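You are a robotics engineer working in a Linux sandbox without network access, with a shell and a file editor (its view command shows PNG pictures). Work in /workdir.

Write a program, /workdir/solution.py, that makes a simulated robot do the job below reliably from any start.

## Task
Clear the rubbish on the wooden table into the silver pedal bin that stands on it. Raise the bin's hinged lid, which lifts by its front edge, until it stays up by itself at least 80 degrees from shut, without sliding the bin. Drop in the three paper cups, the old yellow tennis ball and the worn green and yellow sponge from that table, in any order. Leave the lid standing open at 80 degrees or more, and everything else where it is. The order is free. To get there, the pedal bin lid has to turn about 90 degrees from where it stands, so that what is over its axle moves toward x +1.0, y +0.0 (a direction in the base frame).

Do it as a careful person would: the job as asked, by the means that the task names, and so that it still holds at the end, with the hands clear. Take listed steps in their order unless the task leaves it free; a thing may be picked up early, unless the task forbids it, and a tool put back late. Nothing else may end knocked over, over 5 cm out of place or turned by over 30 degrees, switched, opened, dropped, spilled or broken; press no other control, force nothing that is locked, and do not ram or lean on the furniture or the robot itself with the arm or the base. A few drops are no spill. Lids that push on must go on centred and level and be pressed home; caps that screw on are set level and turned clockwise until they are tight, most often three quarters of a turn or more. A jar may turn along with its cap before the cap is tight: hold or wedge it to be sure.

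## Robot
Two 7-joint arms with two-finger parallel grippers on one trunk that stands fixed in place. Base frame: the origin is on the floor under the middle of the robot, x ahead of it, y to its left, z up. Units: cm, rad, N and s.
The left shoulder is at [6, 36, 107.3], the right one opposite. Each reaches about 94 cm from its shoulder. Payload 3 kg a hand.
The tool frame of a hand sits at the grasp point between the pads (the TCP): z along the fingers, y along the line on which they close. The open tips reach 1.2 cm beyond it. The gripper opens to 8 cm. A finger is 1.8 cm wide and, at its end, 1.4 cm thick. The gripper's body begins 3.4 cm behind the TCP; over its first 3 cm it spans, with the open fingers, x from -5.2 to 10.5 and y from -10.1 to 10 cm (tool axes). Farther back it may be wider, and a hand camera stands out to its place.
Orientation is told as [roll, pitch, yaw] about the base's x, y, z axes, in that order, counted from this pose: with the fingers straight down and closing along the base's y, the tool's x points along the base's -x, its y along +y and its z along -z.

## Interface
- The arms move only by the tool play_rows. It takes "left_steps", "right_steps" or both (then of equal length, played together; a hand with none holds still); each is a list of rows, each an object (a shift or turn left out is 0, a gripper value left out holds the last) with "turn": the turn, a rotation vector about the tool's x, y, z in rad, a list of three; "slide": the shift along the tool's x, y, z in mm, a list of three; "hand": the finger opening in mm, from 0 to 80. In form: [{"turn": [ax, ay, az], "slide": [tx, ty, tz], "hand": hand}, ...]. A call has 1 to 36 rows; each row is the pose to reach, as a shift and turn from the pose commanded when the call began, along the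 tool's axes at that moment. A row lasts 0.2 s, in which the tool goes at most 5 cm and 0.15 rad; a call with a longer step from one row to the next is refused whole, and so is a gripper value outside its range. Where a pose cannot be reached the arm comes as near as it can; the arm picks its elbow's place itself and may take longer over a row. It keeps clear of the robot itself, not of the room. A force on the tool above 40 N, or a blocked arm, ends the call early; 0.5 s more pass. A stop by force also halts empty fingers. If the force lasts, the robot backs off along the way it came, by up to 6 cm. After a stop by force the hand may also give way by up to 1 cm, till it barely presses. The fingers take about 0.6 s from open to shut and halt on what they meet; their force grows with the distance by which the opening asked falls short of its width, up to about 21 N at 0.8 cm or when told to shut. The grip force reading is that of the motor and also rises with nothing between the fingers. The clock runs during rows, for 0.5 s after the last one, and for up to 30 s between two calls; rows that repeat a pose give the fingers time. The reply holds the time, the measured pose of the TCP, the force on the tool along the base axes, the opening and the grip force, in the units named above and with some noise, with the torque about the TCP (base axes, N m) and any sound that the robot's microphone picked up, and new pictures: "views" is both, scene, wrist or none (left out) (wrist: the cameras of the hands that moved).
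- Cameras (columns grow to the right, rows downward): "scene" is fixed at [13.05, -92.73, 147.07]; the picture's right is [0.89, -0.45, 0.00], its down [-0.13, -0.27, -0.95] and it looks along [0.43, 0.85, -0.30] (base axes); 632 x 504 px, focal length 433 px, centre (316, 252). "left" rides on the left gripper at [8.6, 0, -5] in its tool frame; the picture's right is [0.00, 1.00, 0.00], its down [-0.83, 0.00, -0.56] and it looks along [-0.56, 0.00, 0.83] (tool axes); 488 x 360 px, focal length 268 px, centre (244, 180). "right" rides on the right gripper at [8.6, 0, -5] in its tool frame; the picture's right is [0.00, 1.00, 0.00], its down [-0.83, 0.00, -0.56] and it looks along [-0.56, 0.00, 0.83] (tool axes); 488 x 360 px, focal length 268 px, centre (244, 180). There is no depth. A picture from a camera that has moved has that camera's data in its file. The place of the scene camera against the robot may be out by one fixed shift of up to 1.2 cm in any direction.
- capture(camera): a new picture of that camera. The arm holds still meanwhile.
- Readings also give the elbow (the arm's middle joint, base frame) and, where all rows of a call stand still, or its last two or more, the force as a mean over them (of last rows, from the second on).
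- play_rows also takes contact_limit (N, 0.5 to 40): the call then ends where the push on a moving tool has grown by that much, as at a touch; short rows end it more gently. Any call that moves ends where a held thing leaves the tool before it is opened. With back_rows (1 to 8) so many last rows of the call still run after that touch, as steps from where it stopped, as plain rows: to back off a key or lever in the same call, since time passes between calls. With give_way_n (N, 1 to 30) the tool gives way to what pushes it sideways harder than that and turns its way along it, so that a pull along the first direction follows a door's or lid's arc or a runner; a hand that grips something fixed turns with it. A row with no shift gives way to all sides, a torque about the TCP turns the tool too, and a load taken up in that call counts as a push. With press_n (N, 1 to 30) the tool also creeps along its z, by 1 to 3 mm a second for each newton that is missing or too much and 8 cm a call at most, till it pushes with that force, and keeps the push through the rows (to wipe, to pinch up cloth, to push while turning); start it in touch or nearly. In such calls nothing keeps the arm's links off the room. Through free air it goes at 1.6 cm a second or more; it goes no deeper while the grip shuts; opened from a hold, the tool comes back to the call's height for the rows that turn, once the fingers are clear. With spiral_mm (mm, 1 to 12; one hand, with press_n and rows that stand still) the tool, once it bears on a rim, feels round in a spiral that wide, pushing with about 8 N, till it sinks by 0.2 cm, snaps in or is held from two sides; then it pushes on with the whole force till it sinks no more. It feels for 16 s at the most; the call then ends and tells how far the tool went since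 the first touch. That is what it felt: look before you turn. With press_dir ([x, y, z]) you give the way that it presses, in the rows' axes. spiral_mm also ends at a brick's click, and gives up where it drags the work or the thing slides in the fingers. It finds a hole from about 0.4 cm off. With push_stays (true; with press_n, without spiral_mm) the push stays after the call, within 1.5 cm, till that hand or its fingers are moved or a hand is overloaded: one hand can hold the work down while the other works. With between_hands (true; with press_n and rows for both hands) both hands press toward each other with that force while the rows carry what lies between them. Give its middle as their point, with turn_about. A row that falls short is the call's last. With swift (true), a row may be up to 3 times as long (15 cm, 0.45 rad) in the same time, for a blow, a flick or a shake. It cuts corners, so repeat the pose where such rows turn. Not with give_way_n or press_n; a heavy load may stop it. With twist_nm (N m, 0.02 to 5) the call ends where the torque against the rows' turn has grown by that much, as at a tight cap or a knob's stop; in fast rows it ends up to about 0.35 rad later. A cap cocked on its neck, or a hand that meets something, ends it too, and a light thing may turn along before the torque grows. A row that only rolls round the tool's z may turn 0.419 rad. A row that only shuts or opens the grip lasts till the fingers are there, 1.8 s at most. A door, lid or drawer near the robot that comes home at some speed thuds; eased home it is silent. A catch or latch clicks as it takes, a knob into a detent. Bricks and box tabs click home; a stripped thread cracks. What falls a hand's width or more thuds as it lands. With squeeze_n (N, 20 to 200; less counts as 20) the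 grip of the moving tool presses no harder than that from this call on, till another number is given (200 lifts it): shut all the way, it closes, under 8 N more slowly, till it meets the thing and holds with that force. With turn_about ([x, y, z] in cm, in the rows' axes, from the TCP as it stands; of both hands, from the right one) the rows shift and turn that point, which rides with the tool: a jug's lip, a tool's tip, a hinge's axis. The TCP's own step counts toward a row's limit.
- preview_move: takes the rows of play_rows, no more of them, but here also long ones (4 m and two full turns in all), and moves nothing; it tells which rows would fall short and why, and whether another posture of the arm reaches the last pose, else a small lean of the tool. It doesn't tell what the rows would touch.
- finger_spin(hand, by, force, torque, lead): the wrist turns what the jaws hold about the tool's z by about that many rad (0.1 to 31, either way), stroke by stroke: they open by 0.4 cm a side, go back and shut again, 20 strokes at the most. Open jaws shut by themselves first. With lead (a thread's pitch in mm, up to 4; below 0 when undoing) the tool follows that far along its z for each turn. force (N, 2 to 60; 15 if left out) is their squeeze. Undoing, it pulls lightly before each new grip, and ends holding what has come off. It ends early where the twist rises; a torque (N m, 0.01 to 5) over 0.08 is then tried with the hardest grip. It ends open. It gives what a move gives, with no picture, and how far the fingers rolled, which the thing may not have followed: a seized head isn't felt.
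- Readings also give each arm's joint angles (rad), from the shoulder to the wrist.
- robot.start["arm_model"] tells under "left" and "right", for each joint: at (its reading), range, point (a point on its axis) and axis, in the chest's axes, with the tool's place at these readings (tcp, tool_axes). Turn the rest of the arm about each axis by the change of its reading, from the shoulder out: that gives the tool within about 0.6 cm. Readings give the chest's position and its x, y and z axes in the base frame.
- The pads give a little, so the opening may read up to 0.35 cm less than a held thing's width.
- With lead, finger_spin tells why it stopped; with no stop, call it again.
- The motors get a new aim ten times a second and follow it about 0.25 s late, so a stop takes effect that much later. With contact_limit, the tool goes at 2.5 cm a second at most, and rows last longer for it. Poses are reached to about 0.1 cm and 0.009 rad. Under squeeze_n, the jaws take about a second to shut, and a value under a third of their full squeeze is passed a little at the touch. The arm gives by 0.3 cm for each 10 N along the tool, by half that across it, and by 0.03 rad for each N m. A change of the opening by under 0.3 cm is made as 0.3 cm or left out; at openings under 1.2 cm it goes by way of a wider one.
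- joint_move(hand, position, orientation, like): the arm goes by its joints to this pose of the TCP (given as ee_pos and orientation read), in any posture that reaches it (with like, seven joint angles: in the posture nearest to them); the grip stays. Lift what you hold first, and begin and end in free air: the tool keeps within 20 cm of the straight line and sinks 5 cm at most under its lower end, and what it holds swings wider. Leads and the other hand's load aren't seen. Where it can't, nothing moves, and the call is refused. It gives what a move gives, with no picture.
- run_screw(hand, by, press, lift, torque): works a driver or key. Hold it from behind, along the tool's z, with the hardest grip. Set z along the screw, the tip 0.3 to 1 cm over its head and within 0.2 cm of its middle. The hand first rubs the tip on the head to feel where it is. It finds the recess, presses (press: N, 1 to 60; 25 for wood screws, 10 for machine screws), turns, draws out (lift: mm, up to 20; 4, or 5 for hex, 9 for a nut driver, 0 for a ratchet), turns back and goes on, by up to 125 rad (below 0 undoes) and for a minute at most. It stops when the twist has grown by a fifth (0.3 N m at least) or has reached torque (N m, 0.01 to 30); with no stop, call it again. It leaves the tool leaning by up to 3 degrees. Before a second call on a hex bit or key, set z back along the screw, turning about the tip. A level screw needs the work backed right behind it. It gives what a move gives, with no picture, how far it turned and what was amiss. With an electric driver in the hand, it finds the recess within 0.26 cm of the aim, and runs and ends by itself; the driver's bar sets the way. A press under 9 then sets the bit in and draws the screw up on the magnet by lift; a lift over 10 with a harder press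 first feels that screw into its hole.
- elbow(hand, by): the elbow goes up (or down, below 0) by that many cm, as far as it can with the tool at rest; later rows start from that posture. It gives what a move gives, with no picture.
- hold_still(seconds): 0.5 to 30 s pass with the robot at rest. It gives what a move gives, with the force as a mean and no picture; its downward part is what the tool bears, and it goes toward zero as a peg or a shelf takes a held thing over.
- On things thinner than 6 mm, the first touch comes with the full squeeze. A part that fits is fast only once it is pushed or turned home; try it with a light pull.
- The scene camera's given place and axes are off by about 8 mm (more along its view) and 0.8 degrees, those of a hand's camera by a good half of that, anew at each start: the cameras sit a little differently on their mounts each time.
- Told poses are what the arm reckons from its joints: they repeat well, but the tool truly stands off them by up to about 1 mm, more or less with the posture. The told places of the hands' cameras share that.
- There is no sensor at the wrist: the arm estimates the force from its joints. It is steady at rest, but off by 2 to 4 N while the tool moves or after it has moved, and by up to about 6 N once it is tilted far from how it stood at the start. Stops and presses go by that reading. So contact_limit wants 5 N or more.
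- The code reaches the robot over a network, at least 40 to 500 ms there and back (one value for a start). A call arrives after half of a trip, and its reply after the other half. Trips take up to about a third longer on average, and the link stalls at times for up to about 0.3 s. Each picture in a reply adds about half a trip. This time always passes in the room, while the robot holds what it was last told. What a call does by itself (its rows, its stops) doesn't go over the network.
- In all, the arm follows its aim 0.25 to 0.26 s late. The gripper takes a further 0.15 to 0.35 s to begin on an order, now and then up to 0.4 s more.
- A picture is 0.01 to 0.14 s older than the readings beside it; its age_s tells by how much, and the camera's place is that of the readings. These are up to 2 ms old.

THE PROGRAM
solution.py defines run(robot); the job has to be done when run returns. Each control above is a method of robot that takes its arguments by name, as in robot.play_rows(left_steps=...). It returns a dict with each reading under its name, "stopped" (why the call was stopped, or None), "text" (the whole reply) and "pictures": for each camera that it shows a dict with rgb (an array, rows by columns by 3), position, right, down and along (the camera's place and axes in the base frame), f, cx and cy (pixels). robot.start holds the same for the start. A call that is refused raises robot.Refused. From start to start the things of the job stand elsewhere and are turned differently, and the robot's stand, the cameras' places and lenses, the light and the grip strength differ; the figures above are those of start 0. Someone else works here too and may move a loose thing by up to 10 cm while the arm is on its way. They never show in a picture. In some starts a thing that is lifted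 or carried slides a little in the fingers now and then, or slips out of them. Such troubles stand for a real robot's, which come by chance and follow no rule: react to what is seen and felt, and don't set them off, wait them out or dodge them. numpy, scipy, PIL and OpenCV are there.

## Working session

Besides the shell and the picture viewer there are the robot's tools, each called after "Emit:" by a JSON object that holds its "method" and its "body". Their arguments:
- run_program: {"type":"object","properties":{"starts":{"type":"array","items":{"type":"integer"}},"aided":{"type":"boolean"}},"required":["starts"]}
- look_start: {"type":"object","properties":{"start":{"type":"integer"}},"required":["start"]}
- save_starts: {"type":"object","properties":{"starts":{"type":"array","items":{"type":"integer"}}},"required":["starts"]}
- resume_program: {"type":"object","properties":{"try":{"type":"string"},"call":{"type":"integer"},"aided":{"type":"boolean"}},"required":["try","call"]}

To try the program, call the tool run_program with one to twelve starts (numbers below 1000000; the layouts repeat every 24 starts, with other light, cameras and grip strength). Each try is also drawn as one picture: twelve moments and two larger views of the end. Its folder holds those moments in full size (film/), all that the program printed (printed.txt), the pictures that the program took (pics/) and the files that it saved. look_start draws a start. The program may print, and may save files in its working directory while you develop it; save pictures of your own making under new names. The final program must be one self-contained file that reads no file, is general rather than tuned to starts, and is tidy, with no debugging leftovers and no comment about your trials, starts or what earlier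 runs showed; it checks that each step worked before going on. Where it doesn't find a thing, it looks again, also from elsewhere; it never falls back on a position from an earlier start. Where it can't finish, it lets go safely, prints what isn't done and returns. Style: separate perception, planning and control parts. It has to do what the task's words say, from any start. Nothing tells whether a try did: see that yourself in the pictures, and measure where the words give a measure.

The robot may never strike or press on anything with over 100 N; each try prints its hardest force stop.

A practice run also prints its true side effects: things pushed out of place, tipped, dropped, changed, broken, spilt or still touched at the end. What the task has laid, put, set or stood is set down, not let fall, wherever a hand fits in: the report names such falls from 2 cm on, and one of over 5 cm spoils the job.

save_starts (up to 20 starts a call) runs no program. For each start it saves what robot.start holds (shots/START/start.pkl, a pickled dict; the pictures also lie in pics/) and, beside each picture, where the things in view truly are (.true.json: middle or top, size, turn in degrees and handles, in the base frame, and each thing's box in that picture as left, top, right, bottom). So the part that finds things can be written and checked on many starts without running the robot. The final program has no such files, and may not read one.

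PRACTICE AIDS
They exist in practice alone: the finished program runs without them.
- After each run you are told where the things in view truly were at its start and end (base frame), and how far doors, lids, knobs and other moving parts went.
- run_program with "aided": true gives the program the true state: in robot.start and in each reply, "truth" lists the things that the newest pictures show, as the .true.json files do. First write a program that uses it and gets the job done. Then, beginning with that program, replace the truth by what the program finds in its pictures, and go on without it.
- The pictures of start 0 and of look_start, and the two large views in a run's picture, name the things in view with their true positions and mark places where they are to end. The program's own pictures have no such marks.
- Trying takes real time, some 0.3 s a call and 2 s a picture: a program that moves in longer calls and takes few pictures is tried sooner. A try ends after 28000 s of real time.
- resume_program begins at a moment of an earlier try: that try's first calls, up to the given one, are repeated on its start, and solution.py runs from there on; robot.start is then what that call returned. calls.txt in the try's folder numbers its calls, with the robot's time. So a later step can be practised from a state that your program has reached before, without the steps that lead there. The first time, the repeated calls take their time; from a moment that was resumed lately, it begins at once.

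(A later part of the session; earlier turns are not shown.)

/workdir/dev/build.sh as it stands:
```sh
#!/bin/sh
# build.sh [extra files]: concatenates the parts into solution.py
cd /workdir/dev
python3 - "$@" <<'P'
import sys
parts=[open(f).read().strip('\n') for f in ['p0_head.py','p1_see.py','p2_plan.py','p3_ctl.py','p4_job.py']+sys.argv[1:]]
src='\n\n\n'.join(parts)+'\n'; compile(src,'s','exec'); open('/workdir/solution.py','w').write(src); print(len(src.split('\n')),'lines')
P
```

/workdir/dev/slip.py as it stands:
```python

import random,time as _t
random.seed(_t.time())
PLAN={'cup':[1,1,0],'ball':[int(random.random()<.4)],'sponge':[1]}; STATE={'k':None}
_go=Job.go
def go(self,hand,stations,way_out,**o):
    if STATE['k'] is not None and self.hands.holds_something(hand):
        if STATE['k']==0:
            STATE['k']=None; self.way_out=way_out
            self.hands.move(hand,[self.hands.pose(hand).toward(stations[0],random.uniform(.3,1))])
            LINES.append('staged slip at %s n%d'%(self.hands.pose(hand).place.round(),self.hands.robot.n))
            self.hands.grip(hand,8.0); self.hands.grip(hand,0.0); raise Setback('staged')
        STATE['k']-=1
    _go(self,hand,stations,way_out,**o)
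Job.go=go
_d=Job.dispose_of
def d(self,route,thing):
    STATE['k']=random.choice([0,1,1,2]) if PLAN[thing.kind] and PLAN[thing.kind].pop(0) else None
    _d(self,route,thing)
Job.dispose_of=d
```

Emit:
{"method": "run_program", "body": {"starts": [144,146,147,149,151,152,154,155,159,160], "aided": true}}

```text
start 144: the program ran to its end; ended at 226 s after 96 calls; force stops 0; side effects: none; picture: runs/029_start144/film.png
truly, at the start (base frame, cm): pedal bin lid middle [74.9, -10.0, 112.3], turned to -0.0 degrees (shut 0.0, open 94.0); paper cup middle [65.1, -37.1, 81.6], turned -116.0 degrees; pedal bin middle [75.0, -10.0, 93.2], turned -90.0 degrees; paper cup middle [60.1, 23.6, 81.6], turned 112.0 degrees; paper cup middle [79.7, -35.8, 81.6], turned -142.0 degrees; tennis ball middle [78.4, 22.4, 79.3], turned 37.0 degrees; sponge middle [47.1, 26.5, 77.6]
truly, at the end (base frame, cm): pedal bin lid middle [88.8, -10.0, 123.5], turned to 89.6 degrees (shut 0.0, open 94.0); paper cup middle [65.1, -37.1, 81.6], turned -116.0 degrees; pedal bin middle [75.0, -10.0, 93.2], turned -90.0 degrees; paper cup middle [60.1, 23.6, 81.6], turned 112.0 degrees; paper cup middle [79.7, -35.8, 81.6], turned -142.0 degrees; sponge middle [47.1, 26.5, 77.6]
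truly, parts that move: pedal bin lid turns from 0 (shut) to 94 (open) degrees: -0 at the start, -0 to 89.6 on the way, 89.6 at the end; pedal turns from 0 (shut) to 6 (open) degrees: -0 at the start, -0 to -0 on the way, -0 at the end; table box left latch turns from 0 (shut) to 150 (open) degrees: 148 at the start, 148 to 148 on the way, 148 at the end
ball at [79. 22. 79.] [np.float64(2.5), None] 
ball at [72. 23. 79.] [np.float64(9.1), None] staged slip at [ 71.  24. 107.] n46
   ball [71.4 23.8] up1.0 s0.67/0.89 d0.6 left c9.1 n76 tilt20 o8.0
Not done: a sponge is still on the table; a cup is still on the table; a cup is still on the table; a cup is still on the table.

start 146: the program ran to its end; ended at 216 s after 95 calls; force stops 0; side effects: none; picture: runs/029_start146/film.png
truly, at the start (base frame, cm): pedal bin lid middle [59.9, -15.0, 112.3], turned to -0.0 degrees (shut 0.0, open 94.0); paper cup middle [51.0, -34.0, 81.6], turned -11.0 degrees; pedal bin middle [60.0, -15.0, 93.2], turned -90.0 degrees; paper cup middle [49.3, 12.9, 81.6], turned -114.0 degrees; paper cup middle [84.0, -34.6, 81.6], turned -9.0 degrees; tennis ball middle [72.4, 7.6, 79.3], turned -105.0 degrees; sponge middle [32.9, 12.4, 77.6]
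truly, at the end (base frame, cm): pedal bin lid middle [73.8, -15.0, 123.5], turned to 89.3 degrees (shut 0.0, open 94.0); paper cup middle [51.0, -34.0, 81.6], turned -11.0 degrees; pedal bin middle [60.0, -15.0, 93.2], turned -90.0 degrees; paper cup middle [49.3, 12.9, 81.6], turned -114.0 degrees; paper cup middle [84.0, -34.6, 81.6], turned -9.0 degrees; sponge middle [32.9, 12.4, 77.6]
truly, parts that move: pedal bin lid turns from 0 (shut) to 94 (open) degrees: -0 at the start, -0 to 89.3 on the way, 89.3 at the end; pedal turns from 0 (shut) to 6 (open) degrees: -0 at the start, -0 to -0 on the way, -0 at the end
The lid stands at 87 degrees.
ball at [72.  7. 79.] [np.float64(1.1), np.float64(2.0)] 
ball at [72.  8. 79.] [np.float64(1.2), np.float64(5.5)] staged slip at [72.  8. 92.] n45
Not done: a sponge is still on the table; a cup is still on the table; a cup is still on the table; a cup is still on the table.

start 147: the program ran to its end; ended at 224 s after 95 calls; force stops 0; side effects: none; picture: runs/029_start147/film.png
truly, at the start (base frame, cm): pedal bin lid middle [64.9, -5.0, 112.3], turned to -0.0 degrees (shut 0.0, open 94.0); paper cup middle [50.8, -29.8, 81.6], turned -111.0 degrees; pedal bin middle [65.0, -5.0, 93.2], turned -90.0 degrees; paper cup middle [51.3, 20.8, 81.6], turned -161.0 degrees; paper cup middle [84.8, -32.5, 81.6], turned -25.0 degrees; tennis ball middle [66.3, 27.5, 79.3], turned -3.0 degrees; sponge middle [33.7, 2.9, 77.6]
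truly, at the end (base frame, cm): pedal bin lid middle [78.6, -5.0, 123.5], turned to 88.8 degrees (shut 0.0, open 94.0); paper cup middle [50.8, -29.8, 81.6], turned -111.0 degrees; pedal bin middle [65.0, -5.0, 93.2], turned -90.0 degrees; paper cup middle [51.3, 20.8, 81.6], turned -161.0 degrees; paper cup middle [84.8, -32.5, 81.6], turned -25.0 degrees; sponge middle [33.7, 2.9, 77.6]
truly, parts that move: pedal bin lid turns from 0 (shut) to 94 (open) degrees: -0 at the start, -0 to 88.8 on the way, 88.8 at the end; pedal turns from 0 (shut) to 6 (open) degrees: -0 at the start, -0 to -0 on the way, -0 at the end
ball at [67. 27. 79.] [np.float64(1.7), None] 
ball at [66. 27. 79.] [np.float64(2.4), np.float64(19.4)] staged slip at [ 65.  28. 110.] n46
Not done: a sponge is still on the table; a cup is still on the table; a cup is still on the table; a cup is still on the table.

start 149: the program ran to its end; ended at 216 s after 96 calls; force stops 0; side effects: none; picture: runs/029_start149/film.png
truly, at the start (base frame, cm): pedal bin lid middle [69.9, -5.0, 112.3], turned to -0.0 degrees (shut 0.0, open 94.0); paper cup middle [56.7, -30.5, 81.6], turned -176.0 degrees; pedal bin middle [70.0, -5.0, 93.2], turned -90.0 degrees; paper cup middle [61.2, 23.6, 81.6], turned 20.0 degrees; paper cup middle [85.6, -32.6, 81.6], turned -120.0 degrees; tennis ball middle [87.4, 16.1, 79.3], turned -64.0 degrees; sponge middle [38.2, -9.7, 77.6]
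truly, at the end (base frame, cm): pedal bin lid middle [83.6, -5.0, 123.5], turned to 88.5 degrees (shut 0.0, open 94.0); paper cup middle [56.7, -30.5, 81.6], turned -176.0 degrees; pedal bin middle [70.0, -5.0, 93.2], turned -90.0 degrees; paper cup middle [61.2, 23.6, 81.6], turned 20.0 degrees; paper cup middle [85.6, -32.6, 81.6], turned -120.0 degrees; sponge middle [38.2, -9.7, 77.6]
truly, parts that move: pedal bin lid turns from 0 (shut) to 94 (open) degrees: -0 at the start, -0 to 88.5 on the way, 88.5 at the end; pedal turns from 0 (shut) to 6 (open) degrees: -0 at the start, -0 to -0 on the way, -0 at the end
ball at [87. 17. 79.] [np.float64(2.9), None] 
   ball dq0.13 gap2.7/1.4 sh0.72 sw-0.5
ball at [78. 19. 79.] [np.float64(1.0), None] staged slip at [ 77.  19. 105.] n46
Not done: a sponge is still on the table; a cup is still on the table; a cup is still on the table; a cup is still on the table.

start 151: the program ran to its end; ended at 187 s after 73 calls; force stops 0; side effects: none; picture: runs/029_start151/film.png
truly, at the start (base frame, cm): pedal bin lid middle [59.9, -5.0, 112.3], turned to -0.0 degrees (shut 0.0, open 94.0); paper cup middle [54.8, -27.4, 81.6], turned -2.0 degrees; pedal bin middle [60.0, -5.0, 93.2], turned -90.0 degrees; paper cup middle [50.6, 27.3, 81.6], turned -18.0 degrees; paper cup middle [76.2, -28.5, 81.6], turned 117.0 degrees; tennis ball middle [75.1, 13.4, 79.3], turned -92.0 degrees; sponge middle [37.7, 2.4, 77.6]
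truly, at the end (base frame, cm): pedal bin lid middle [73.6, -5.0, 123.5], turned to 88.5 degrees (shut 0.0, open 94.0); paper cup middle [54.8, -27.4, 81.6], turned -2.0 degrees; pedal bin middle [60.0, -5.0, 93.2], turned -90.0 degrees; paper cup middle [50.6, 27.3, 81.6], turned -18.0 degrees; paper cup middle [76.2, -28.5, 81.6], turned 117.0 degrees; sponge middle [37.7, 2.4, 77.6]
truly, parts that move: pedal bin lid turns from 0 (shut) to 94 (open) degrees: -0 at the start, -0 to 88.5 on the way, 88.5 at the end; pedal turns from 0 (shut) to 6 (open) degrees: -0 at the start, -0 to -0 on the way, -0 at the end
ball at [74. 13. 79.] [np.float64(1.6), None] 
Not done: a cup is still on the table; a sponge is still on the table; a cup is still on the table; a cup is still on the table; a ball is no longer on the table but was not seen to go into the bin.

start 152: the program ran to its end; ended at 236 s after 94 calls; force stops 0; side effects: none; picture: runs/029_start152/film.png
truly, at the start (base frame, cm): pedal bin lid middle [64.9, 0.0, 112.3], turned to -0.0 degrees (shut 0.0, open 94.0); paper cup middle [54.4, -20.9, 81.6], turned 121.0 degrees; pedal bin middle [65.0, 0.0, 93.2], turned -90.0 degrees; paper cup middle [55.2, 21.5, 81.6], turned -80.0 degrees; paper cup middle [75.3, -22.3, 81.6], turned 50.0 degrees; tennis ball middle [66.8, 18.3, 79.3], turned -86.0 degrees; sponge middle [33.4, 19.1, 77.6]
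truly, at the end (base frame, cm): pedal bin lid middle [78.8, 0.0, 123.5], turned to 89.5 degrees (shut 0.0, open 94.0); paper cup middle [54.4, -20.9, 81.6], turned 121.0 degrees; pedal bin middle [65.0, 0.0, 93.2], turned -90.0 degrees; paper cup middle [55.2, 21.5, 81.6], turned -80.0 degrees; paper cup middle [75.3, -22.3, 81.6], turned 50.0 degrees; sponge middle [33.4, 19.1, 77.6]
truly, parts that move: pedal bin lid turns from 0 (shut) to 94 (open) degrees: -0 at the start, -0 to 89.5 on the way, 89.5 at the end; pedal turns from 0 (shut) to 6 (open) degrees: -0 at the start, -0 to -0 on the way, -0 at the end
ball at [66. 18. 79.] [np.float64(3.9), None] 
   ball [66.7 18.1] up1.0 s0.40/0.86 d0.6 left c3.9 n42 tilt41 o8.0
ball at [63. 23. 79.] [np.float64(4.7), None] staged slip at [ 63.  24. 113.] n45
Not done: a sponge is still on the table; a cup is still on the table; a cup is still on the table; a cup is still on the table.

start 154: the program ran to its end; ended at 230 s after 95 calls; force stops 0; side effects: none; picture: runs/029_start154/film.png
truly, at the start (base frame, cm): pedal bin lid middle [59.9, -5.0, 112.3], turned to -0.0 degrees (shut 0.0, open 94.0); paper cup middle [46.2, -29.5, 81.6], turned -91.0 degrees; pedal bin middle [60.0, -5.0, 93.2], turned -90.0 degrees; paper cup middle [60.3, 26.6, 81.6], turned -148.0 degrees; paper cup middle [85.4, -34.0, 81.6], turned 159.0 degrees; tennis ball middle [81.1, 14.8, 79.3], turned -125.0 degrees; sponge middle [29.1, 2.4, 77.6]
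truly, at the end (base frame, cm): pedal bin lid middle [73.8, -5.0, 123.5], turned to 89.3 degrees (shut 0.0, open 94.0); paper cup middle [46.2, -29.5, 81.6], turned -91.0 degrees; pedal bin middle [60.0, -5.0, 93.2], turned -90.0 degrees; paper cup middle [60.3, 26.6, 81.6], turned -148.0 degrees; paper cup middle [85.4, -34.0, 81.6], turned 159.0 degrees; sponge middle [29.1, 2.4, 77.6]
truly, parts that move: pedal bin lid turns from 0 (shut) to 94 (open) degrees: -0 at the start, -0 to 89.3 on the way, 89.3 at the end; pedal turns from 0 (shut) to 6 (open) degrees: -0 at the start, -0 to -0 on the way, -0 at the end
ball at [81. 15. 79.] [np.float64(1.1), None] 
ball at [81. 15. 79.] [np.float64(1.3), None] staged slip at [81. 15. 84.] n45
Not done: a sponge is still on the table; a cup is still on the table; a cup is still on the table; a cup is still on the table.

start 155: the program ran to its end; ended at 243 s after 96 calls; force stops 0; side effects: none; picture: runs/029_start155/film.png
truly, at the start (base frame, cm): pedal bin lid middle [59.9, -5.0, 112.3], turned to -0.0 degrees (shut 0.0, open 94.0); paper cup middle [51.7, -25.2, 81.6], turned -25.0 degrees; pedal bin middle [60.0, -5.0, 93.2], turned -90.0 degrees; paper cup middle [52.2, 15.3, 81.6], turned -12.0 degrees; paper cup middle [67.0, -28.6, 81.6], turned -29.0 degrees; tennis ball middle [46.3, 31.6, 79.3], turned 18.0 degrees; sponge middle [28.9, -0.1, 77.6]
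truly, at the end (base frame, cm): pedal bin lid middle [73.6, -5.0, 123.5], turned to 88.7 degrees (shut 0.0, open 94.0); paper cup middle [51.7, -25.2, 81.6], turned -25.0 degrees; pedal bin middle [60.0, -5.0, 93.2], turned -90.0 degrees; paper cup middle [52.2, 15.3, 81.6], turned -12.0 degrees; paper cup middle [67.0, -28.6, 81.6], turned -29.0 degrees; sponge middle [28.9, -0.1, 77.6]
truly, parts that move: pedal bin lid turns from 0 (shut) to 94 (open) degrees: -0 at the start, -0 to 88.7 on the way, 88.7 at the end; pedal turns from 0 (shut) to 6 (open) degrees: -0 at the start, -0 to -0 on the way, -0 at the end
ball at [46. 32. 79.] [np.float64(2.1), np.float64(1.1)] 
ball at [37. 19. 79.] [np.float64(1.6), np.float64(0.8)] staged slip at [ 38.  18. 117.] n46
Not done: a sponge is still on the table; a cup is still on the table; a cup is still on the table; a cup is still on the table.

start 159: the program ran to its end; ended at 225 s after 96 calls; force stops 0; side effects: none; picture: runs/029_start159/film.png
truly, at the start (base frame, cm): pedal bin lid middle [64.9, 0.0, 112.3], turned to -0.0 degrees (shut 0.0, open 94.0); paper cup middle [58.2, -29.7, 81.6], turned 34.0 degrees; pedal bin middle [65.0, 0.0, 93.2], turned -90.0 degrees; paper cup middle [71.9, 28.6, 81.6], turned 112.0 degrees; paper cup middle [81.2, -26.0, 81.6], turned 168.0 degrees; tennis ball middle [52.7, 38.1, 79.3], turned 8.0 degrees; sponge middle [59.7, 22.0, 77.6]
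truly, at the end (base frame, cm): pedal bin lid middle [78.7, 0.0, 123.5], turned to 89.2 degrees (shut 0.0, open 94.0); paper cup middle [58.2, -29.7, 81.6], turned 34.0 degrees; pedal bin middle [65.0, 0.0, 93.2], turned -90.0 degrees; paper cup middle [71.9, 28.6, 81.6], turned 112.0 degrees; paper cup middle [81.2, -26.0, 81.6], turned 168.0 degrees; sponge middle [59.7, 22.0, 77.6]
truly, parts that move: pedal bin lid turns from 0 (shut) to 94 (open) degrees: -0 at the start, -0 to 89.2 on the way, 89.2 at the end; pedal turns from 0 (shut) to 6 (open) degrees: -0 at the start, -0 to -0 on the way, -0 at the end; table box left latch turns from 0 (shut) to 150 (open) degrees: 148 at the start, 148 to 148 on the way, 148 at the end
ball at [53. 38. 79.] [np.float64(3.6), np.float64(5.0)] 
ball at [53. 38. 79.] [np.float64(7.8), np.float64(14.3)] staged slip at [ 52.  38. 113.] n46
   ball [52.8 37.6] up1.0 s0.86/0.84 d0.6 left c7.8 n76 tilt10 o8.0
Not done: a cup is still on the table; a sponge is still on the table; a cup is still on the table; a cup is still on the table.

start 160: the program ran to its end; ended at 258 s after 96 calls; force stops 0; side effects: none; picture: runs/029_start160/film.png
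truly, at the start (base frame, cm): pedal bin lid middle [59.9, -5.0, 112.3], turned to -0.0 degrees (shut 0.0, open 94.0); paper cup middle [61.7, -35.6, 81.6], turned -132.0 degrees; pedal bin middle [60.0, -5.0, 93.2], turned -90.0 degrees; paper cup middle [46.1, 33.6, 81.6], turned -21.0 degrees; paper cup middle [80.7, -32.5, 81.6], turned -124.0 degrees; tennis ball middle [66.6, 29.7, 79.3], turned -6.0 degrees; sponge middle [34.4, -14.3, 77.6]
truly, at the end (base frame, cm): pedal bin lid middle [73.7, -5.0, 123.5], turned to 89.0 degrees (shut 0.0, open 94.0); paper cup middle [61.7, -35.6, 81.6], turned -132.0 degrees; pedal bin middle [60.0, -5.0, 93.2], turned -90.0 degrees; paper cup middle [46.1, 33.6, 81.6], turned -21.0 degrees; paper cup middle [80.7, -32.5, 81.6], turned -124.0 degrees; sponge middle [34.4, -14.3, 77.6]
truly, parts that move: pedal bin lid turns from 0 (shut) to 94 (open) degrees: -0 at the start, -0 to 89 on the way, 89 at the end; pedal turns from 0 (shut) to 6 (open) degrees: -0 at the start, -0 to -0 on the way, -0 at the end
ball at [66. 30. 79.] [np.float64(3.6), np.float64(10.1)] 
ball at [65. 30. 79.] [np.float64(4.6), None] staged slip at [ 65.  30. 108.] n46
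Not done: a cup is still on the table; a sponge is still on the table; a cup is still on the table; a cup is still on the table.
```

```bash
cd /workdir/runs/029_start151; cat lines.txt; sed -n 40,52p rd.txt; ls pics | tail -22 | grep png
```

```text
bin [59.9 -4.7] [59.9 -5.1] -0.3 left
POST dq0.05 gap4.7/5.1 sh0.98 sw0.0
ball [75.1 13.2] up1.0 s0.76/0.91 d0.7 left c1.6 n42 tilt30 o8.0
staged slip at [ 52.   1. 119.] n46
40 play_rows t102.3  L [76.  16.4 85.3] w8.00 f0.0 R [ 31.  -36.  142.2] w8.00 f0.1 
41 capture t102.3  L [76.  16.4 85.3] w8.00 f0.0 R [ 31.  -36.  142.2] w8.00 f0.1 
42 play_rows t106.1  L [75.1 13.3 79.6] w8.00 f0.0 R [ 31.  -36.  142.2] w8.00 f0.0 
43 play_rows t108.4 0.0 L [75.2 13.3 79.5] w4.58 f25.0 R [ 31.1 -36.  142.2] w8.00 f0.0 
44 play_rows t110.5  L [75.1 13.4 92.7] w4.54 f23.2 R [ 31.1 -36.  142.2] w8.00 f0.0 
45 play_rows t113.6  L [ 61.1  21.8 124.4] w4.54 f23.9 R [ 31.  -36.  142.2] w8.00 f0.2 
46 play_rows t116.0  L [ 51.5   0.8 118.7] w4.54 f23.8 R [ 31.  -36.  142.2] w8.00 f0.1 
47 play_rows t117.6 80.0 L [ 51.5   0.9 118.7] w8.00 f0.1 R [ 31.  -36.  142.2] w8.00 f0.1 thud
48 play_rows t119.7 0.0 L [ 51.5   0.9 118.7] w0.00 f20.1 R [ 31.  -36.  142.2] w8.00 f0.0 
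49 play_rows t120.8  L [ 51.5   0.9 118.7] w0.00 f20.4 R [ 31.  -36.  142.2] w8.00 f0.0 
50 play_rows t123.3  L [ 61.4  21.8 124.4] w0.00 f20.3 R [ 31.1 -36.  142.2] w8.00 f0.0 
51 play_rows t127.4 80.0 L [ 31.   35.9 142.4] w8.00 f0.0 R [ 31.  -36.  142.2] w8.00 f0.0 
52 capture t127.4  L [ 31.   35.9 142.4] w8.00 f0.0 R [ 31.  -36.  142.2] w8.00 f0.0 
053_left.png
068_left.png
069_right.png
071_left.png
073_left.png
076_left.png
079_right.png
082_right.png
084_right.png
088_left.png
091_right.png
```

View /workdir/runs/029_start151/film.png

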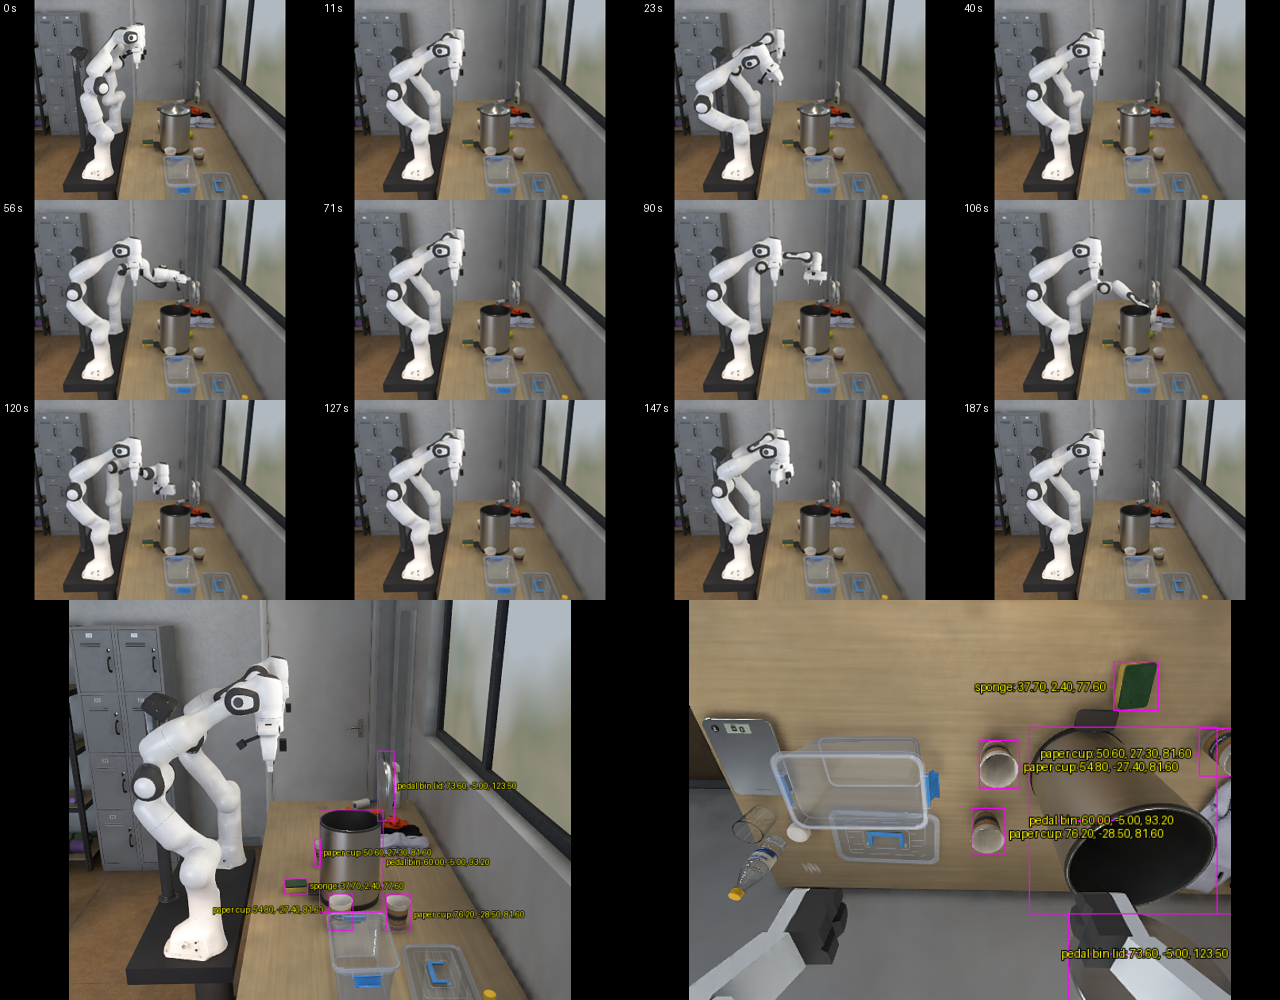

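```bash
cd /workdir/dev; ./build.sh devtail.py slip.py
```

```text
1411 lines
```

Emit:
{"method": "run_program", "body": {"starts": [170,171,172,173,175,176,182,183,184,185,186,187], "aided": true}}

```text
start 170: the program ran to its end; ended at 654 s after 245 calls; force stops 0; side effects: none; picture: runs/030_start170/film.png
truly, at the start (base frame, cm): pedal bin lid middle [59.9, -15.0, 112.3], turned to -0.0 degrees (shut 0.0, open 94.0); paper cup middle [51.0, -34.0, 81.6], turned -11.0 degrees; pedal bin middle [60.0, -15.0, 93.2], turned -90.0 degrees; paper cup middle [49.3, 12.9, 81.6], turned -114.0 degrees; paper cup middle [84.0, -34.6, 81.6], turned -9.0 degrees; tennis ball middle [72.4, 7.6, 79.3], turned -105.0 degrees; sponge middle [32.9, 12.4, 77.6]
truly, at the end (base frame, cm): pedal bin lid middle [73.8, -15.0, 123.5], turned to 89.4 degrees (shut 0.0, open 94.0); pedal bin middle [60.0, -15.0, 93.2], turned -90.0 degrees
truly, parts that move: pedal bin lid turns from 0 (shut) to 94 (open) degrees: -0 at the start, -0 to 89.4 on the way, 89.4 at the end; pedal turns from 0 (shut) to 6 (open) degrees: -0 at the start, -0 to -0 on the way, -0 at the end; table box left latch turns from 0 (shut) to 150 (open) degrees: 148 at the start, 148 to 148 on the way, 148 at the end; table box carry handle turns from 0 (shut) to 92 (open) degrees: -0 at the start, -0 to -0 on the way, -0 at the end

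start 171: the program ran to its end; ended at 766 s after 275 calls; force stops 0; side effects: none; picture: runs/030_start171/film.png
truly, at the start (base frame, cm): pedal bin lid middle [64.9, -5.0, 112.3], turned to -0.0 degrees (shut 0.0, open 94.0); paper cup middle [50.8, -29.8, 81.6], turned -111.0 degrees; pedal bin middle [65.0, -5.0, 93.2], turned -90.0 degrees; paper cup middle [51.3, 20.8, 81.6], turned -161.0 degrees; paper cup middle [84.8, -32.5, 81.6], turned -25.0 degrees; tennis ball middle [66.3, 27.5, 79.3], turned -3.0 degrees; sponge middle [33.7, 2.9, 77.6]
truly, at the end (base frame, cm): pedal bin lid middle [78.8, -5.0, 123.5], turned to 89.6 degrees (shut 0.0, open 94.0); pedal bin middle [65.0, -5.0, 93.2], turned -90.0 degrees
truly, parts that move: pedal bin lid turns from 0 (shut) to 94 (open) degrees: -0 at the start, -0 to 89.6 on the way, 89.6 at the end; pedal turns from 0 (shut) to 6 (open) degrees: -0 at the start, -0 to -0 on the way, -0 at the end; table box left latch turns from 0 (shut) to 150 (open) degrees: 148 at the start, 148 to 148 on the way, 148 at the end; table box carry handle turns from 0 (shut) to 92 (open) degrees: -0 at the start, -0 to -0 on the way, -0 at the end
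Setback: the cup is not where it was seen before.

start 172: the program ran to its end; ended at 686 s after 280 calls; force stops 0; side effects: none; picture: runs/030_start172/film.png
truly, at the start (base frame, cm): pedal bin lid middle [64.9, 5.0, 112.3], turned to -0.0 degrees (shut 0.0, open 94.0); paper cup middle [54.2, -26.0, 81.6], turned 162.0 degrees; pedal bin middle [65.0, 5.0, 93.2], turned -90.0 degrees; paper cup middle [52.4, 35.5, 81.6], turned -88.0 degrees; paper cup middle [84.4, -21.2, 81.6], turned 135.0 degrees; tennis ball middle [85.3, 35.9, 79.3], turned -8.0 degrees; sponge middle [31.3, 34.8, 77.6]
truly, at the end (base frame, cm): pedal bin lid middle [79.0, 5.0, 123.5], turned to 90.2 degrees (shut 0.0, open 94.0); pedal bin middle [65.0, 5.0, 93.2], turned -90.0 degrees
truly, parts that move: pedal bin lid turns from 0 (shut) to 94 (open) degrees: -0 at the start, -0 to 90.2 on the way, 90.2 at the end; pedal turns from 0 (shut) to 6 (open) degrees: -0 at the start, -0 to -0 on the way, -0 at the end; table box left latch turns from 0 (shut) to 150 (open) degrees: 148 at the start, 148 to 148 on the way, 148 at the end; table box right latch turns from 0 (shut) to 150 (open) degrees: 148 at the start, 148 to 148 on the way, 148 at the end; table box carry handle turns from 0 (shut) to 92 (open) degrees: -0 at the start, -0 to -0 on the way, -0 at the end
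   sponge dq0.49 gap16.9/11.9 sh0.42 sw-0.0
   cup [38.3 32.2] up0.1 s0.97/0.76 d0.5 right c2.4 n141 tilt10 o8.0
   [211 play_rows] stopped in row 5 (right hand): the held thing left the tool; the commanded pose is now the  ['cup [ 84.3 -21.3] up1.0 s0.86/0.94 d0.7 right c0.8 n207 tilt11 o4.5']
Setback: the cup slipped out of the fingers.

start 173: the program ran to its end; ended at 710 s after 275 calls; force stops 0; side effects: none; picture: runs/030_start173/film.png
truly, at the start (base frame, cm): pedal bin lid middle [69.9, -5.0, 112.3], turned to -0.0 degrees (shut 0.0, open 94.0); paper cup middle [56.7, -30.5, 81.6], turned -176.0 degrees; pedal bin middle [70.0, -5.0, 93.2], turned -90.0 degrees; paper cup middle [61.2, 23.6, 81.6], turned 20.0 degrees; paper cup middle [85.6, -32.6, 81.6], turned -120.0 degrees; tennis ball middle [87.4, 16.1, 79.3], turned -64.0 degrees; sponge middle [38.2, -9.7, 77.6]
truly, at the end (base frame, cm): pedal bin lid middle [83.8, -5.0, 123.5], turned to 89.7 degrees (shut 0.0, open 94.0); pedal bin middle [70.0, -5.0, 93.2], turned -90.0 degrees
truly, parts that move: pedal bin lid turns from 0 (shut) to 94 (open) degrees: -0 at the start, -0 to 89.7 on the way, 89.7 at the end; pedal turns from 0 (shut) to 6 (open) degrees: -0 at the start, -0 to -0 on the way, -0 at the end; table box left latch turns from 0 (shut) to 150 (open) degrees: 148 at the start, 148 to 148 on the way, 148 at the end; table box carry handle turns from 0 (shut) to 92 (open) degrees: -0 at the start, -0 to -0 on the way, -0 at the end
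Setback: the cup is not where it was seen before.
   cup [ 58.6 -36. ] up0.1 s0.94/0.55 d0.9 right c1.5 n135 tilt10 o8.0
   sponge dq0.36 gap16.8/16.8 sh0.96 sw0.5
   sponge [37.5 -9.6] up1.0 s0.99/0.96 d0.7 right c6.1 n255 tilt0 o8.0

start 175: the program ran to its end; ended at 1157 s after 415 calls; force stops 0; side effects: none; picture: runs/030_start175/film.png
truly, at the start (base frame, cm): pedal bin lid middle [59.9, -5.0, 112.3], turned to -0.0 degrees (shut 0.0, open 94.0); paper cup middle [54.8, -27.4, 81.6], turned -2.0 degrees; pedal bin middle [60.0, -5.0, 93.2], turned -90.0 degrees; paper cup middle [50.6, 27.3, 81.6], turned -18.0 degrees; paper cup middle [76.2, -28.5, 81.6], turned 117.0 degrees; tennis ball middle [75.1, 13.4, 79.3], turned -92.0 degrees; sponge middle [37.7, 2.4, 77.6]
truly, at the end (base frame, cm): pedal bin lid middle [73.9, -5.0, 123.5], turned to 90.0 degrees (shut 0.0, open 94.0); pedal bin middle [60.0, -5.0, 93.2], turned -90.0 degrees
truly, parts that move: pedal bin lid turns from 0 (shut) to 94 (open) degrees: -0 at the start, -0 to 90 on the way, 90 at the end; pedal turns from 0 (shut) to 6 (open) degrees: -0 at the start, -0 to -0 on the way, -0 at the end; table box left latch turns from 0 (shut) to 150 (open) degrees: 148 at the start, 147.6 to 148 on the way, 147.6 at the end; table box carry handle turns from 0 (shut) to 92 (open) degrees: -0 at the start, -0 to -0 on the way, -0 at the end
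   cup [ 62.8 -36.3] up0.1 s0.90/0.53 d0.2 right c3.2 n143 tilt10 o8.0
Setback: the cup is not where it was seen before.
   cup [38.2 -9.5] up-0.3 s0.85/0.66 d0.1 left c2.0 n190 tilt10 o8.0
   [192 play_rows] stopped in row 3 (left hand): the held thing left the tool; the commanded pose is now the   ['cup [38.2 -9.5] up-0.3 s0.85/0.66 d0.1 left c2.0 n190 tilt10 o8.0']
Setback: the cup slipped out of the fingers.
Setback: the cup is not where it was seen before.
Setback: the cup is not where it was seen before.
   sponge [38.1  0.2] up1.0 s0.93/0.99 d0.3 right c9.0 n349 tilt40 o8.0
Setback: the cup is not where it was seen before.
   cup [ 38. -10.] up-0.3 s0.88/0.71 d0.3 right c2.6 n395 tilt14 o8.0

start 176: the program ran to its end; ended at 882 s after 314 calls; force stops 0; side effects: cup broken; picture: runs/030_start176/film.png
truly, at the start (base frame, cm): pedal bin lid middle [64.9, 0.0, 112.3], turned to -0.0 degrees (shut 0.0, open 94.0); paper cup middle [54.4, -20.9, 81.6], turned 121.0 degrees; pedal bin middle [65.0, 0.0, 93.2], turned -90.0 degrees; paper cup middle [55.2, 21.5, 81.6], turned -80.0 degrees; paper cup middle [75.3, -22.3, 81.6], turned 50.0 degrees; tennis ball middle [66.8, 18.3, 79.3], turned -86.0 degrees; sponge middle [33.4, 19.1, 77.6]
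truly, at the end (base frame, cm): pedal bin lid middle [78.9, 0.0, 123.5], turned to 89.9 degrees (shut 0.0, open 94.0); pedal bin middle [65.0, 0.0, 93.2], turned -90.0 degrees
truly, parts that move: pedal bin lid turns from 0 (shut) to 94 (open) degrees: -0 at the start, -0 to 89.9 on the way, 89.9 at the end; pedal turns from 0 (shut) to 6 (open) degrees: -0 at the start, -0 to -0 on the way, -0 at the end; table box left latch turns from 0 (shut) to 150 (open) degrees: 148 at the start, 148 to 148 on the way, 148 at the end; table box carry handle turns from 0 (shut) to 92 (open) degrees: -0 at the start, -0 to -0 on the way, -0 at the end
   cup [ 36.1 -15.5] up0.1 s0.95/0.59 d0.1 left c1.7 n129 tilt10 o8.0
   cup [ 35.3 -14.3] up0.1 s0.90/0.85 d0.4 right c1.9 n239 tilt22 o8.0
   [241 play_rows] stopped in row 1 (right hand): the held thing left the tool; the commanded pose is now the ['heard: crack'] ['cup [ 35.3 -14.3] up0.1 s0.90/0.85 d0.4 right c1.9 n239 tilt22 o8.0']
Setback: the right hand did not get where it was sent.
   cup [ 35.6 -15. ] up0.1 s0.85/0.57 d0.8 left c1.7 n294 tilt10 o8.0
   [295 play_rows] stopped in row 2 (left hand): the held thing left the tool; the commanded pose is now the   ['cup [ 35.6 -15. ] up0.1 s0.85/0.57 d0.8 left c1.7 n294 tilt10 o8.0']

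start 182: the program ran to its end; ended at 787 s after 300 calls; force stops 0; side effects: none; picture: runs/030_start182/film.png
truly, at the start (base frame, cm): pedal bin lid middle [64.9, -10.0, 112.3], turned to -0.0 degrees (shut 0.0, open 94.0); paper cup middle [56.1, -31.8, 81.6], turned -81.0 degrees; pedal bin middle [65.0, -10.0, 93.2], turned -90.0 degrees; paper cup middle [54.2, 10.6, 81.6], turned -32.0 degrees; paper cup middle [88.9, -28.0, 81.6], turned 80.0 degrees; tennis ball middle [70.1, 13.5, 79.3], turned 27.0 degrees; sponge middle [53.6, 25.7, 77.6]
truly, at the end (base frame, cm): pedal bin lid middle [78.8, -10.0, 123.5], turned to 89.6 degrees (shut 0.0, open 94.0); pedal bin middle [65.0, -10.0, 93.2], turned -90.0 degrees
truly, parts that move: pedal bin lid turns from 0 (shut) to 94 (open) degrees: -0 at the start, -0 to 89.6 on the way, 89.6 at the end; pedal turns from 0 (shut) to 6 (open) degrees: -0 at the start, -0 to -0 on the way, -0 at the end; table box left latch turns from 0 (shut) to 150 (open) degrees: 148 at the start, 148 to 148 on the way, 148 at the end; table box carry handle turns from 0 (shut) to 92 (open) degrees: -0 at the start, -0 to -0 on the way, -0 at the end
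Setback: the sponge is not where it was seen before.
Setback: the sponge is not where it was seen before.
   sponge [54.   4.4] up0.0 s0.72/0.64 d1.1 right c1.3 n280 tilt13 o8.0

start 183: the program ran to its end; ended at 701 s after 247 calls; force stops 0; side effects: none; picture: runs/030_start183/film.png
truly, at the start (base frame, cm): pedal bin lid middle [64.9, 0.0, 112.3], turned to -0.0 degrees (shut 0.0, open 94.0); paper cup middle [58.2, -29.7, 81.6], turned 34.0 degrees; pedal bin middle [65.0, 0.0, 93.2], turned -90.0 degrees; paper cup middle [71.9, 28.6, 81.6], turned 112.0 degrees; paper cup middle [81.2, -26.0, 81.6], turned 168.0 degrees; tennis ball middle [52.7, 38.1, 79.3], turned 8.0 degrees; sponge middle [59.7, 22.0, 77.6]
truly, at the end (base frame, cm): pedal bin lid middle [78.8, 0.0, 123.5], turned to 89.6 degrees (shut 0.0, open 94.0); pedal bin middle [65.0, 0.0, 93.2], turned -90.0 degrees
truly, parts that move: pedal bin lid turns from 0 (shut) to 94 (open) degrees: -0 at the start, -0 to 89.6 on the way, 89.6 at the end; pedal turns from 0 (shut) to 6 (open) degrees: -0 at the start, -0 to -0 on the way, -0 at the end; table box left latch turns from 0 (shut) to 150 (open) degrees: 148 at the start, 148 to 148 on the way, 148 at the end; table box carry handle turns from 0 (shut) to 92 (open) degrees: -0 at the start, -0 to -0 on the way, -0 at the end; table box right latch turns from 0 (shut) to 150 (open) degrees: 148 at the start, 148 to 148 on the way, 148 at the end
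   cup [ 39.7 -10.8] up0.1 s0.84/0.85 d0.3 left c1.8 n97 tilt0 o8.0
   cup [ 35.4 -29.5] up0.1 s0.96/0.57 d0.4 left c1.7 n131 tilt10 o8.0

start 184: the program ran to its end; ended at 697 s after 243 calls; force stops 0; side effects: none; picture: runs/030_start184/film.png
truly, at the start (base frame, cm): pedal bin lid middle [59.9, -5.0, 112.3], turned to -0.0 degrees (shut 0.0, open 94.0); paper cup middle [61.7, -35.6, 81.6], turned -132.0 degrees; pedal bin middle [60.0, -5.0, 93.2], turned -90.0 degrees; paper cup middle [46.1, 33.6, 81.6], turned -21.0 degrees; paper cup middle [80.7, -32.5, 81.6], turned -124.0 degrees; tennis ball middle [66.6, 29.7, 79.3], turned -6.0 degrees; sponge middle [34.4, -14.3, 77.6]
truly, at the end (base frame, cm): pedal bin lid middle [73.8, -5.0, 123.5], turned to 89.6 degrees (shut 0.0, open 94.0); paper cup middle [57.8, 1.2, 90.4], turned -90.0 degrees; pedal bin middle [60.0, -5.0, 93.2], turned -90.0 degrees
truly, parts that move: pedal bin lid turns from 0 (shut) to 94 (open) degrees: -0 at the start, -0 to 89.6 on the way, 89.6 at the end; pedal turns from 0 (shut) to 6 (open) degrees: -0 at the start, -0 to -0 on the way, -0 at the end; table box left latch turns from 0 (shut) to 150 (open) degrees: 148 at the start, 148 to 148 on the way, 148 at the end; table box carry handle turns from 0 (shut) to 92 (open) degrees: -0 at the start, -0 to -0 on the way, -0 at the end; table box right latch turns from 0 (shut) to 150 (open) degrees: 148 at the start, 148 to 148 on the way, 148 at the end
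   cup [41.   9.4] up0.1 s0.99/0.92 d0.2 right c1.7 n106 tilt10 o8.0
   cup [43.4 11.7] up0.1 s1.01/0.67 d0.3 left c1.7 n138 tilt14 o8.0

start 185: the program ran to its end; ended at 784 s after 279 calls; force stops 0; side effects: none; picture: runs/030_start185/film.png
truly, at the start (base frame, cm): pedal bin lid middle [59.9, 10.0, 112.3], turned to -0.0 degrees (shut 0.0, open 94.0); paper cup middle [47.5, -21.9, 81.6], turned 85.0 degrees; pedal bin middle [60.0, 10.0, 93.2], turned -90.0 degrees; paper cup middle [51.6, 40.4, 81.6], turned -93.0 degrees; paper cup middle [59.6, -18.7, 81.6], turned -177.0 degrees; tennis ball middle [64.2, 40.8, 79.3], turned 95.0 degrees; sponge middle [34.4, 11.9, 77.6]
truly, at the end (base frame, cm): pedal bin lid middle [73.9, 10.0, 123.5], turned to 90.0 degrees (shut 0.0, open 94.0); pedal bin middle [60.0, 10.0, 93.2], turned -90.0 degrees
truly, parts that move: pedal bin lid turns from 0 (shut) to 94 (open) degrees: -0 at the start, -0 to 90 on the way, 90 at the end; pedal turns from 0 (shut) to 6 (open) degrees: -0 at the start, -0 to -0 on the way, -0 at the end; table box left latch turns from 0 (shut) to 150 (open) degrees: 148 at the start, 148 to 148 on the way, 148 at the end; table box carry handle turns from 0 (shut) to 92 (open) degrees: -0 at the start, -0 to -0 on the way, -0 at the end
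   [78 play_rows] stopped in row 7 (left hand): the held thing left the tool; the commanded pose is now the   ['cup [ 47.3 -21.9] up1.0 s0.68/0.65 d0.4 left c0.5 n76 tilt11 o4.5']
Setback: the cup slipped out of the fingers.
   cup [45.2 -4.9] up0.1 s0.96/0.93 d0.3 right c1.3 n140 tilt10 o8.0
   [166 play_rows] stopped in row 6 (left hand): the held thing left the tool; the commanded pose is now the   ['cup [51.5 40.3] up1.0 s0.64/0.92 d0.3 left c0.5 n162 tilt5 o4.5']
Setback: the cup slipped out of the fingers.
   cup [63.2 28. ] up0.1 s0.86/0.96 d0.2 left c9.6 n215 tilt50 o8.0

start 186: the program ran to its end; ended at 626 s after 244 calls; force stops 0; side effects: none; picture: runs/030_start186/film.png
truly, at the start (base frame, cm): pedal bin lid middle [59.9, 15.0, 112.3], turned to -0.0 degrees (shut 0.0, open 94.0); paper cup middle [50.7, -9.0, 81.6], turned -170.0 degrees; pedal bin middle [60.0, 15.0, 93.2], turned -90.0 degrees; paper cup middle [47.9, 42.0, 81.6], turned 77.0 degrees; paper cup middle [68.8, -7.0, 81.6], turned 38.0 degrees; tennis ball middle [82.2, 40.9, 79.3], turned -101.0 degrees; sponge middle [26.6, 23.4, 77.6]
truly, at the end (base frame, cm): pedal bin lid middle [73.9, 15.0, 123.5], turned to 90.1 degrees (shut 0.0, open 94.0); pedal bin middle [60.0, 15.0, 93.2], turned -90.0 degrees
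truly, parts that move: pedal bin lid turns from 0 (shut) to 94 (open) degrees: -0 at the start, -0 to 90.1 on the way, 90.1 at the end; pedal turns from 0 (shut) to 6 (open) degrees: -0 at the start, -0 to -0 on the way, -0 at the end; table box left latch turns from 0 (shut) to 150 (open) degrees: 148 at the start, 148 to 148 on the way, 148 at the end; table box carry handle turns from 0 (shut) to 92 (open) degrees: -0 at the start, -0 to -0 on the way, -0 at the end
   cup [56.9 36.4] up0.1 s0.93/0.79 d0.3 left c1.9 n181 tilt14 o8.0

start 187: the program ran to its end; ended at 737 s after 280 calls; force stops 0; side effects: sponge is still touched; picture: runs/030_start187/film.png
truly, at the start (base frame, cm): pedal bin lid middle [59.9, -5.0, 112.3], turned to -0.0 degrees (shut 0.0, open 94.0); paper cup middle [68.9, -29.7, 81.6], turned -51.0 degrees; pedal bin middle [60.0, -5.0, 93.2], turned -90.0 degrees; paper cup middle [45.9, 26.9, 81.6], turned 160.0 degrees; paper cup middle [83.5, -23.5, 81.6], turned -83.0 degrees; tennis ball middle [60.6, 21.6, 79.3], turned 22.0 degrees; sponge middle [28.9, 26.6, 77.6]
truly, at the end (base frame, cm): pedal bin lid middle [73.5, -5.0, 123.5], turned to 88.3 degrees (shut 0.0, open 94.0); pedal bin middle [60.0, -5.0, 93.2], turned -90.0 degrees; paper cup middle [64.7, -3.5, 89.0], turned -56.0 degrees; sponge middle [14.0, 25.7, 77.2]
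truly, parts that move: pedal bin lid turns from 0 (shut) to 94 (open) degrees: -0 at the start, -0 to 88.3 on the way, 88.3 at the end; pedal turns from 0 (shut) to 6 (open) degrees: -0 at the start, -0 to -0 on the way, -0 at the end; table box left latch turns from 0 (shut) to 150 (open) degrees: 148 at the start, 148 to 148 on the way, 148 at the end; table box carry handle turns from 0 (shut) to 92 (open) degrees: -0 at the start, -0 to -0 on the way, -0 at the end
   cup [37.7 -7.9] up-0.3 s0.74/0.80 d0.5 left c1.8 n111 tilt10 o8.0
   cup [ 45.4 -25.5] up0.1 s0.93/0.82 d0.4 right c2.3 n144 tilt0 o8.0
   [254 play_rows]  ['right hand out of reach, approached as far as the arm can: row 28 (row 28: joint 1, 7 at its end (1 is at the shoulder); short by 1.4 cm and 0.087 rad)'] 
Not done: a sponge is still on the table.
```

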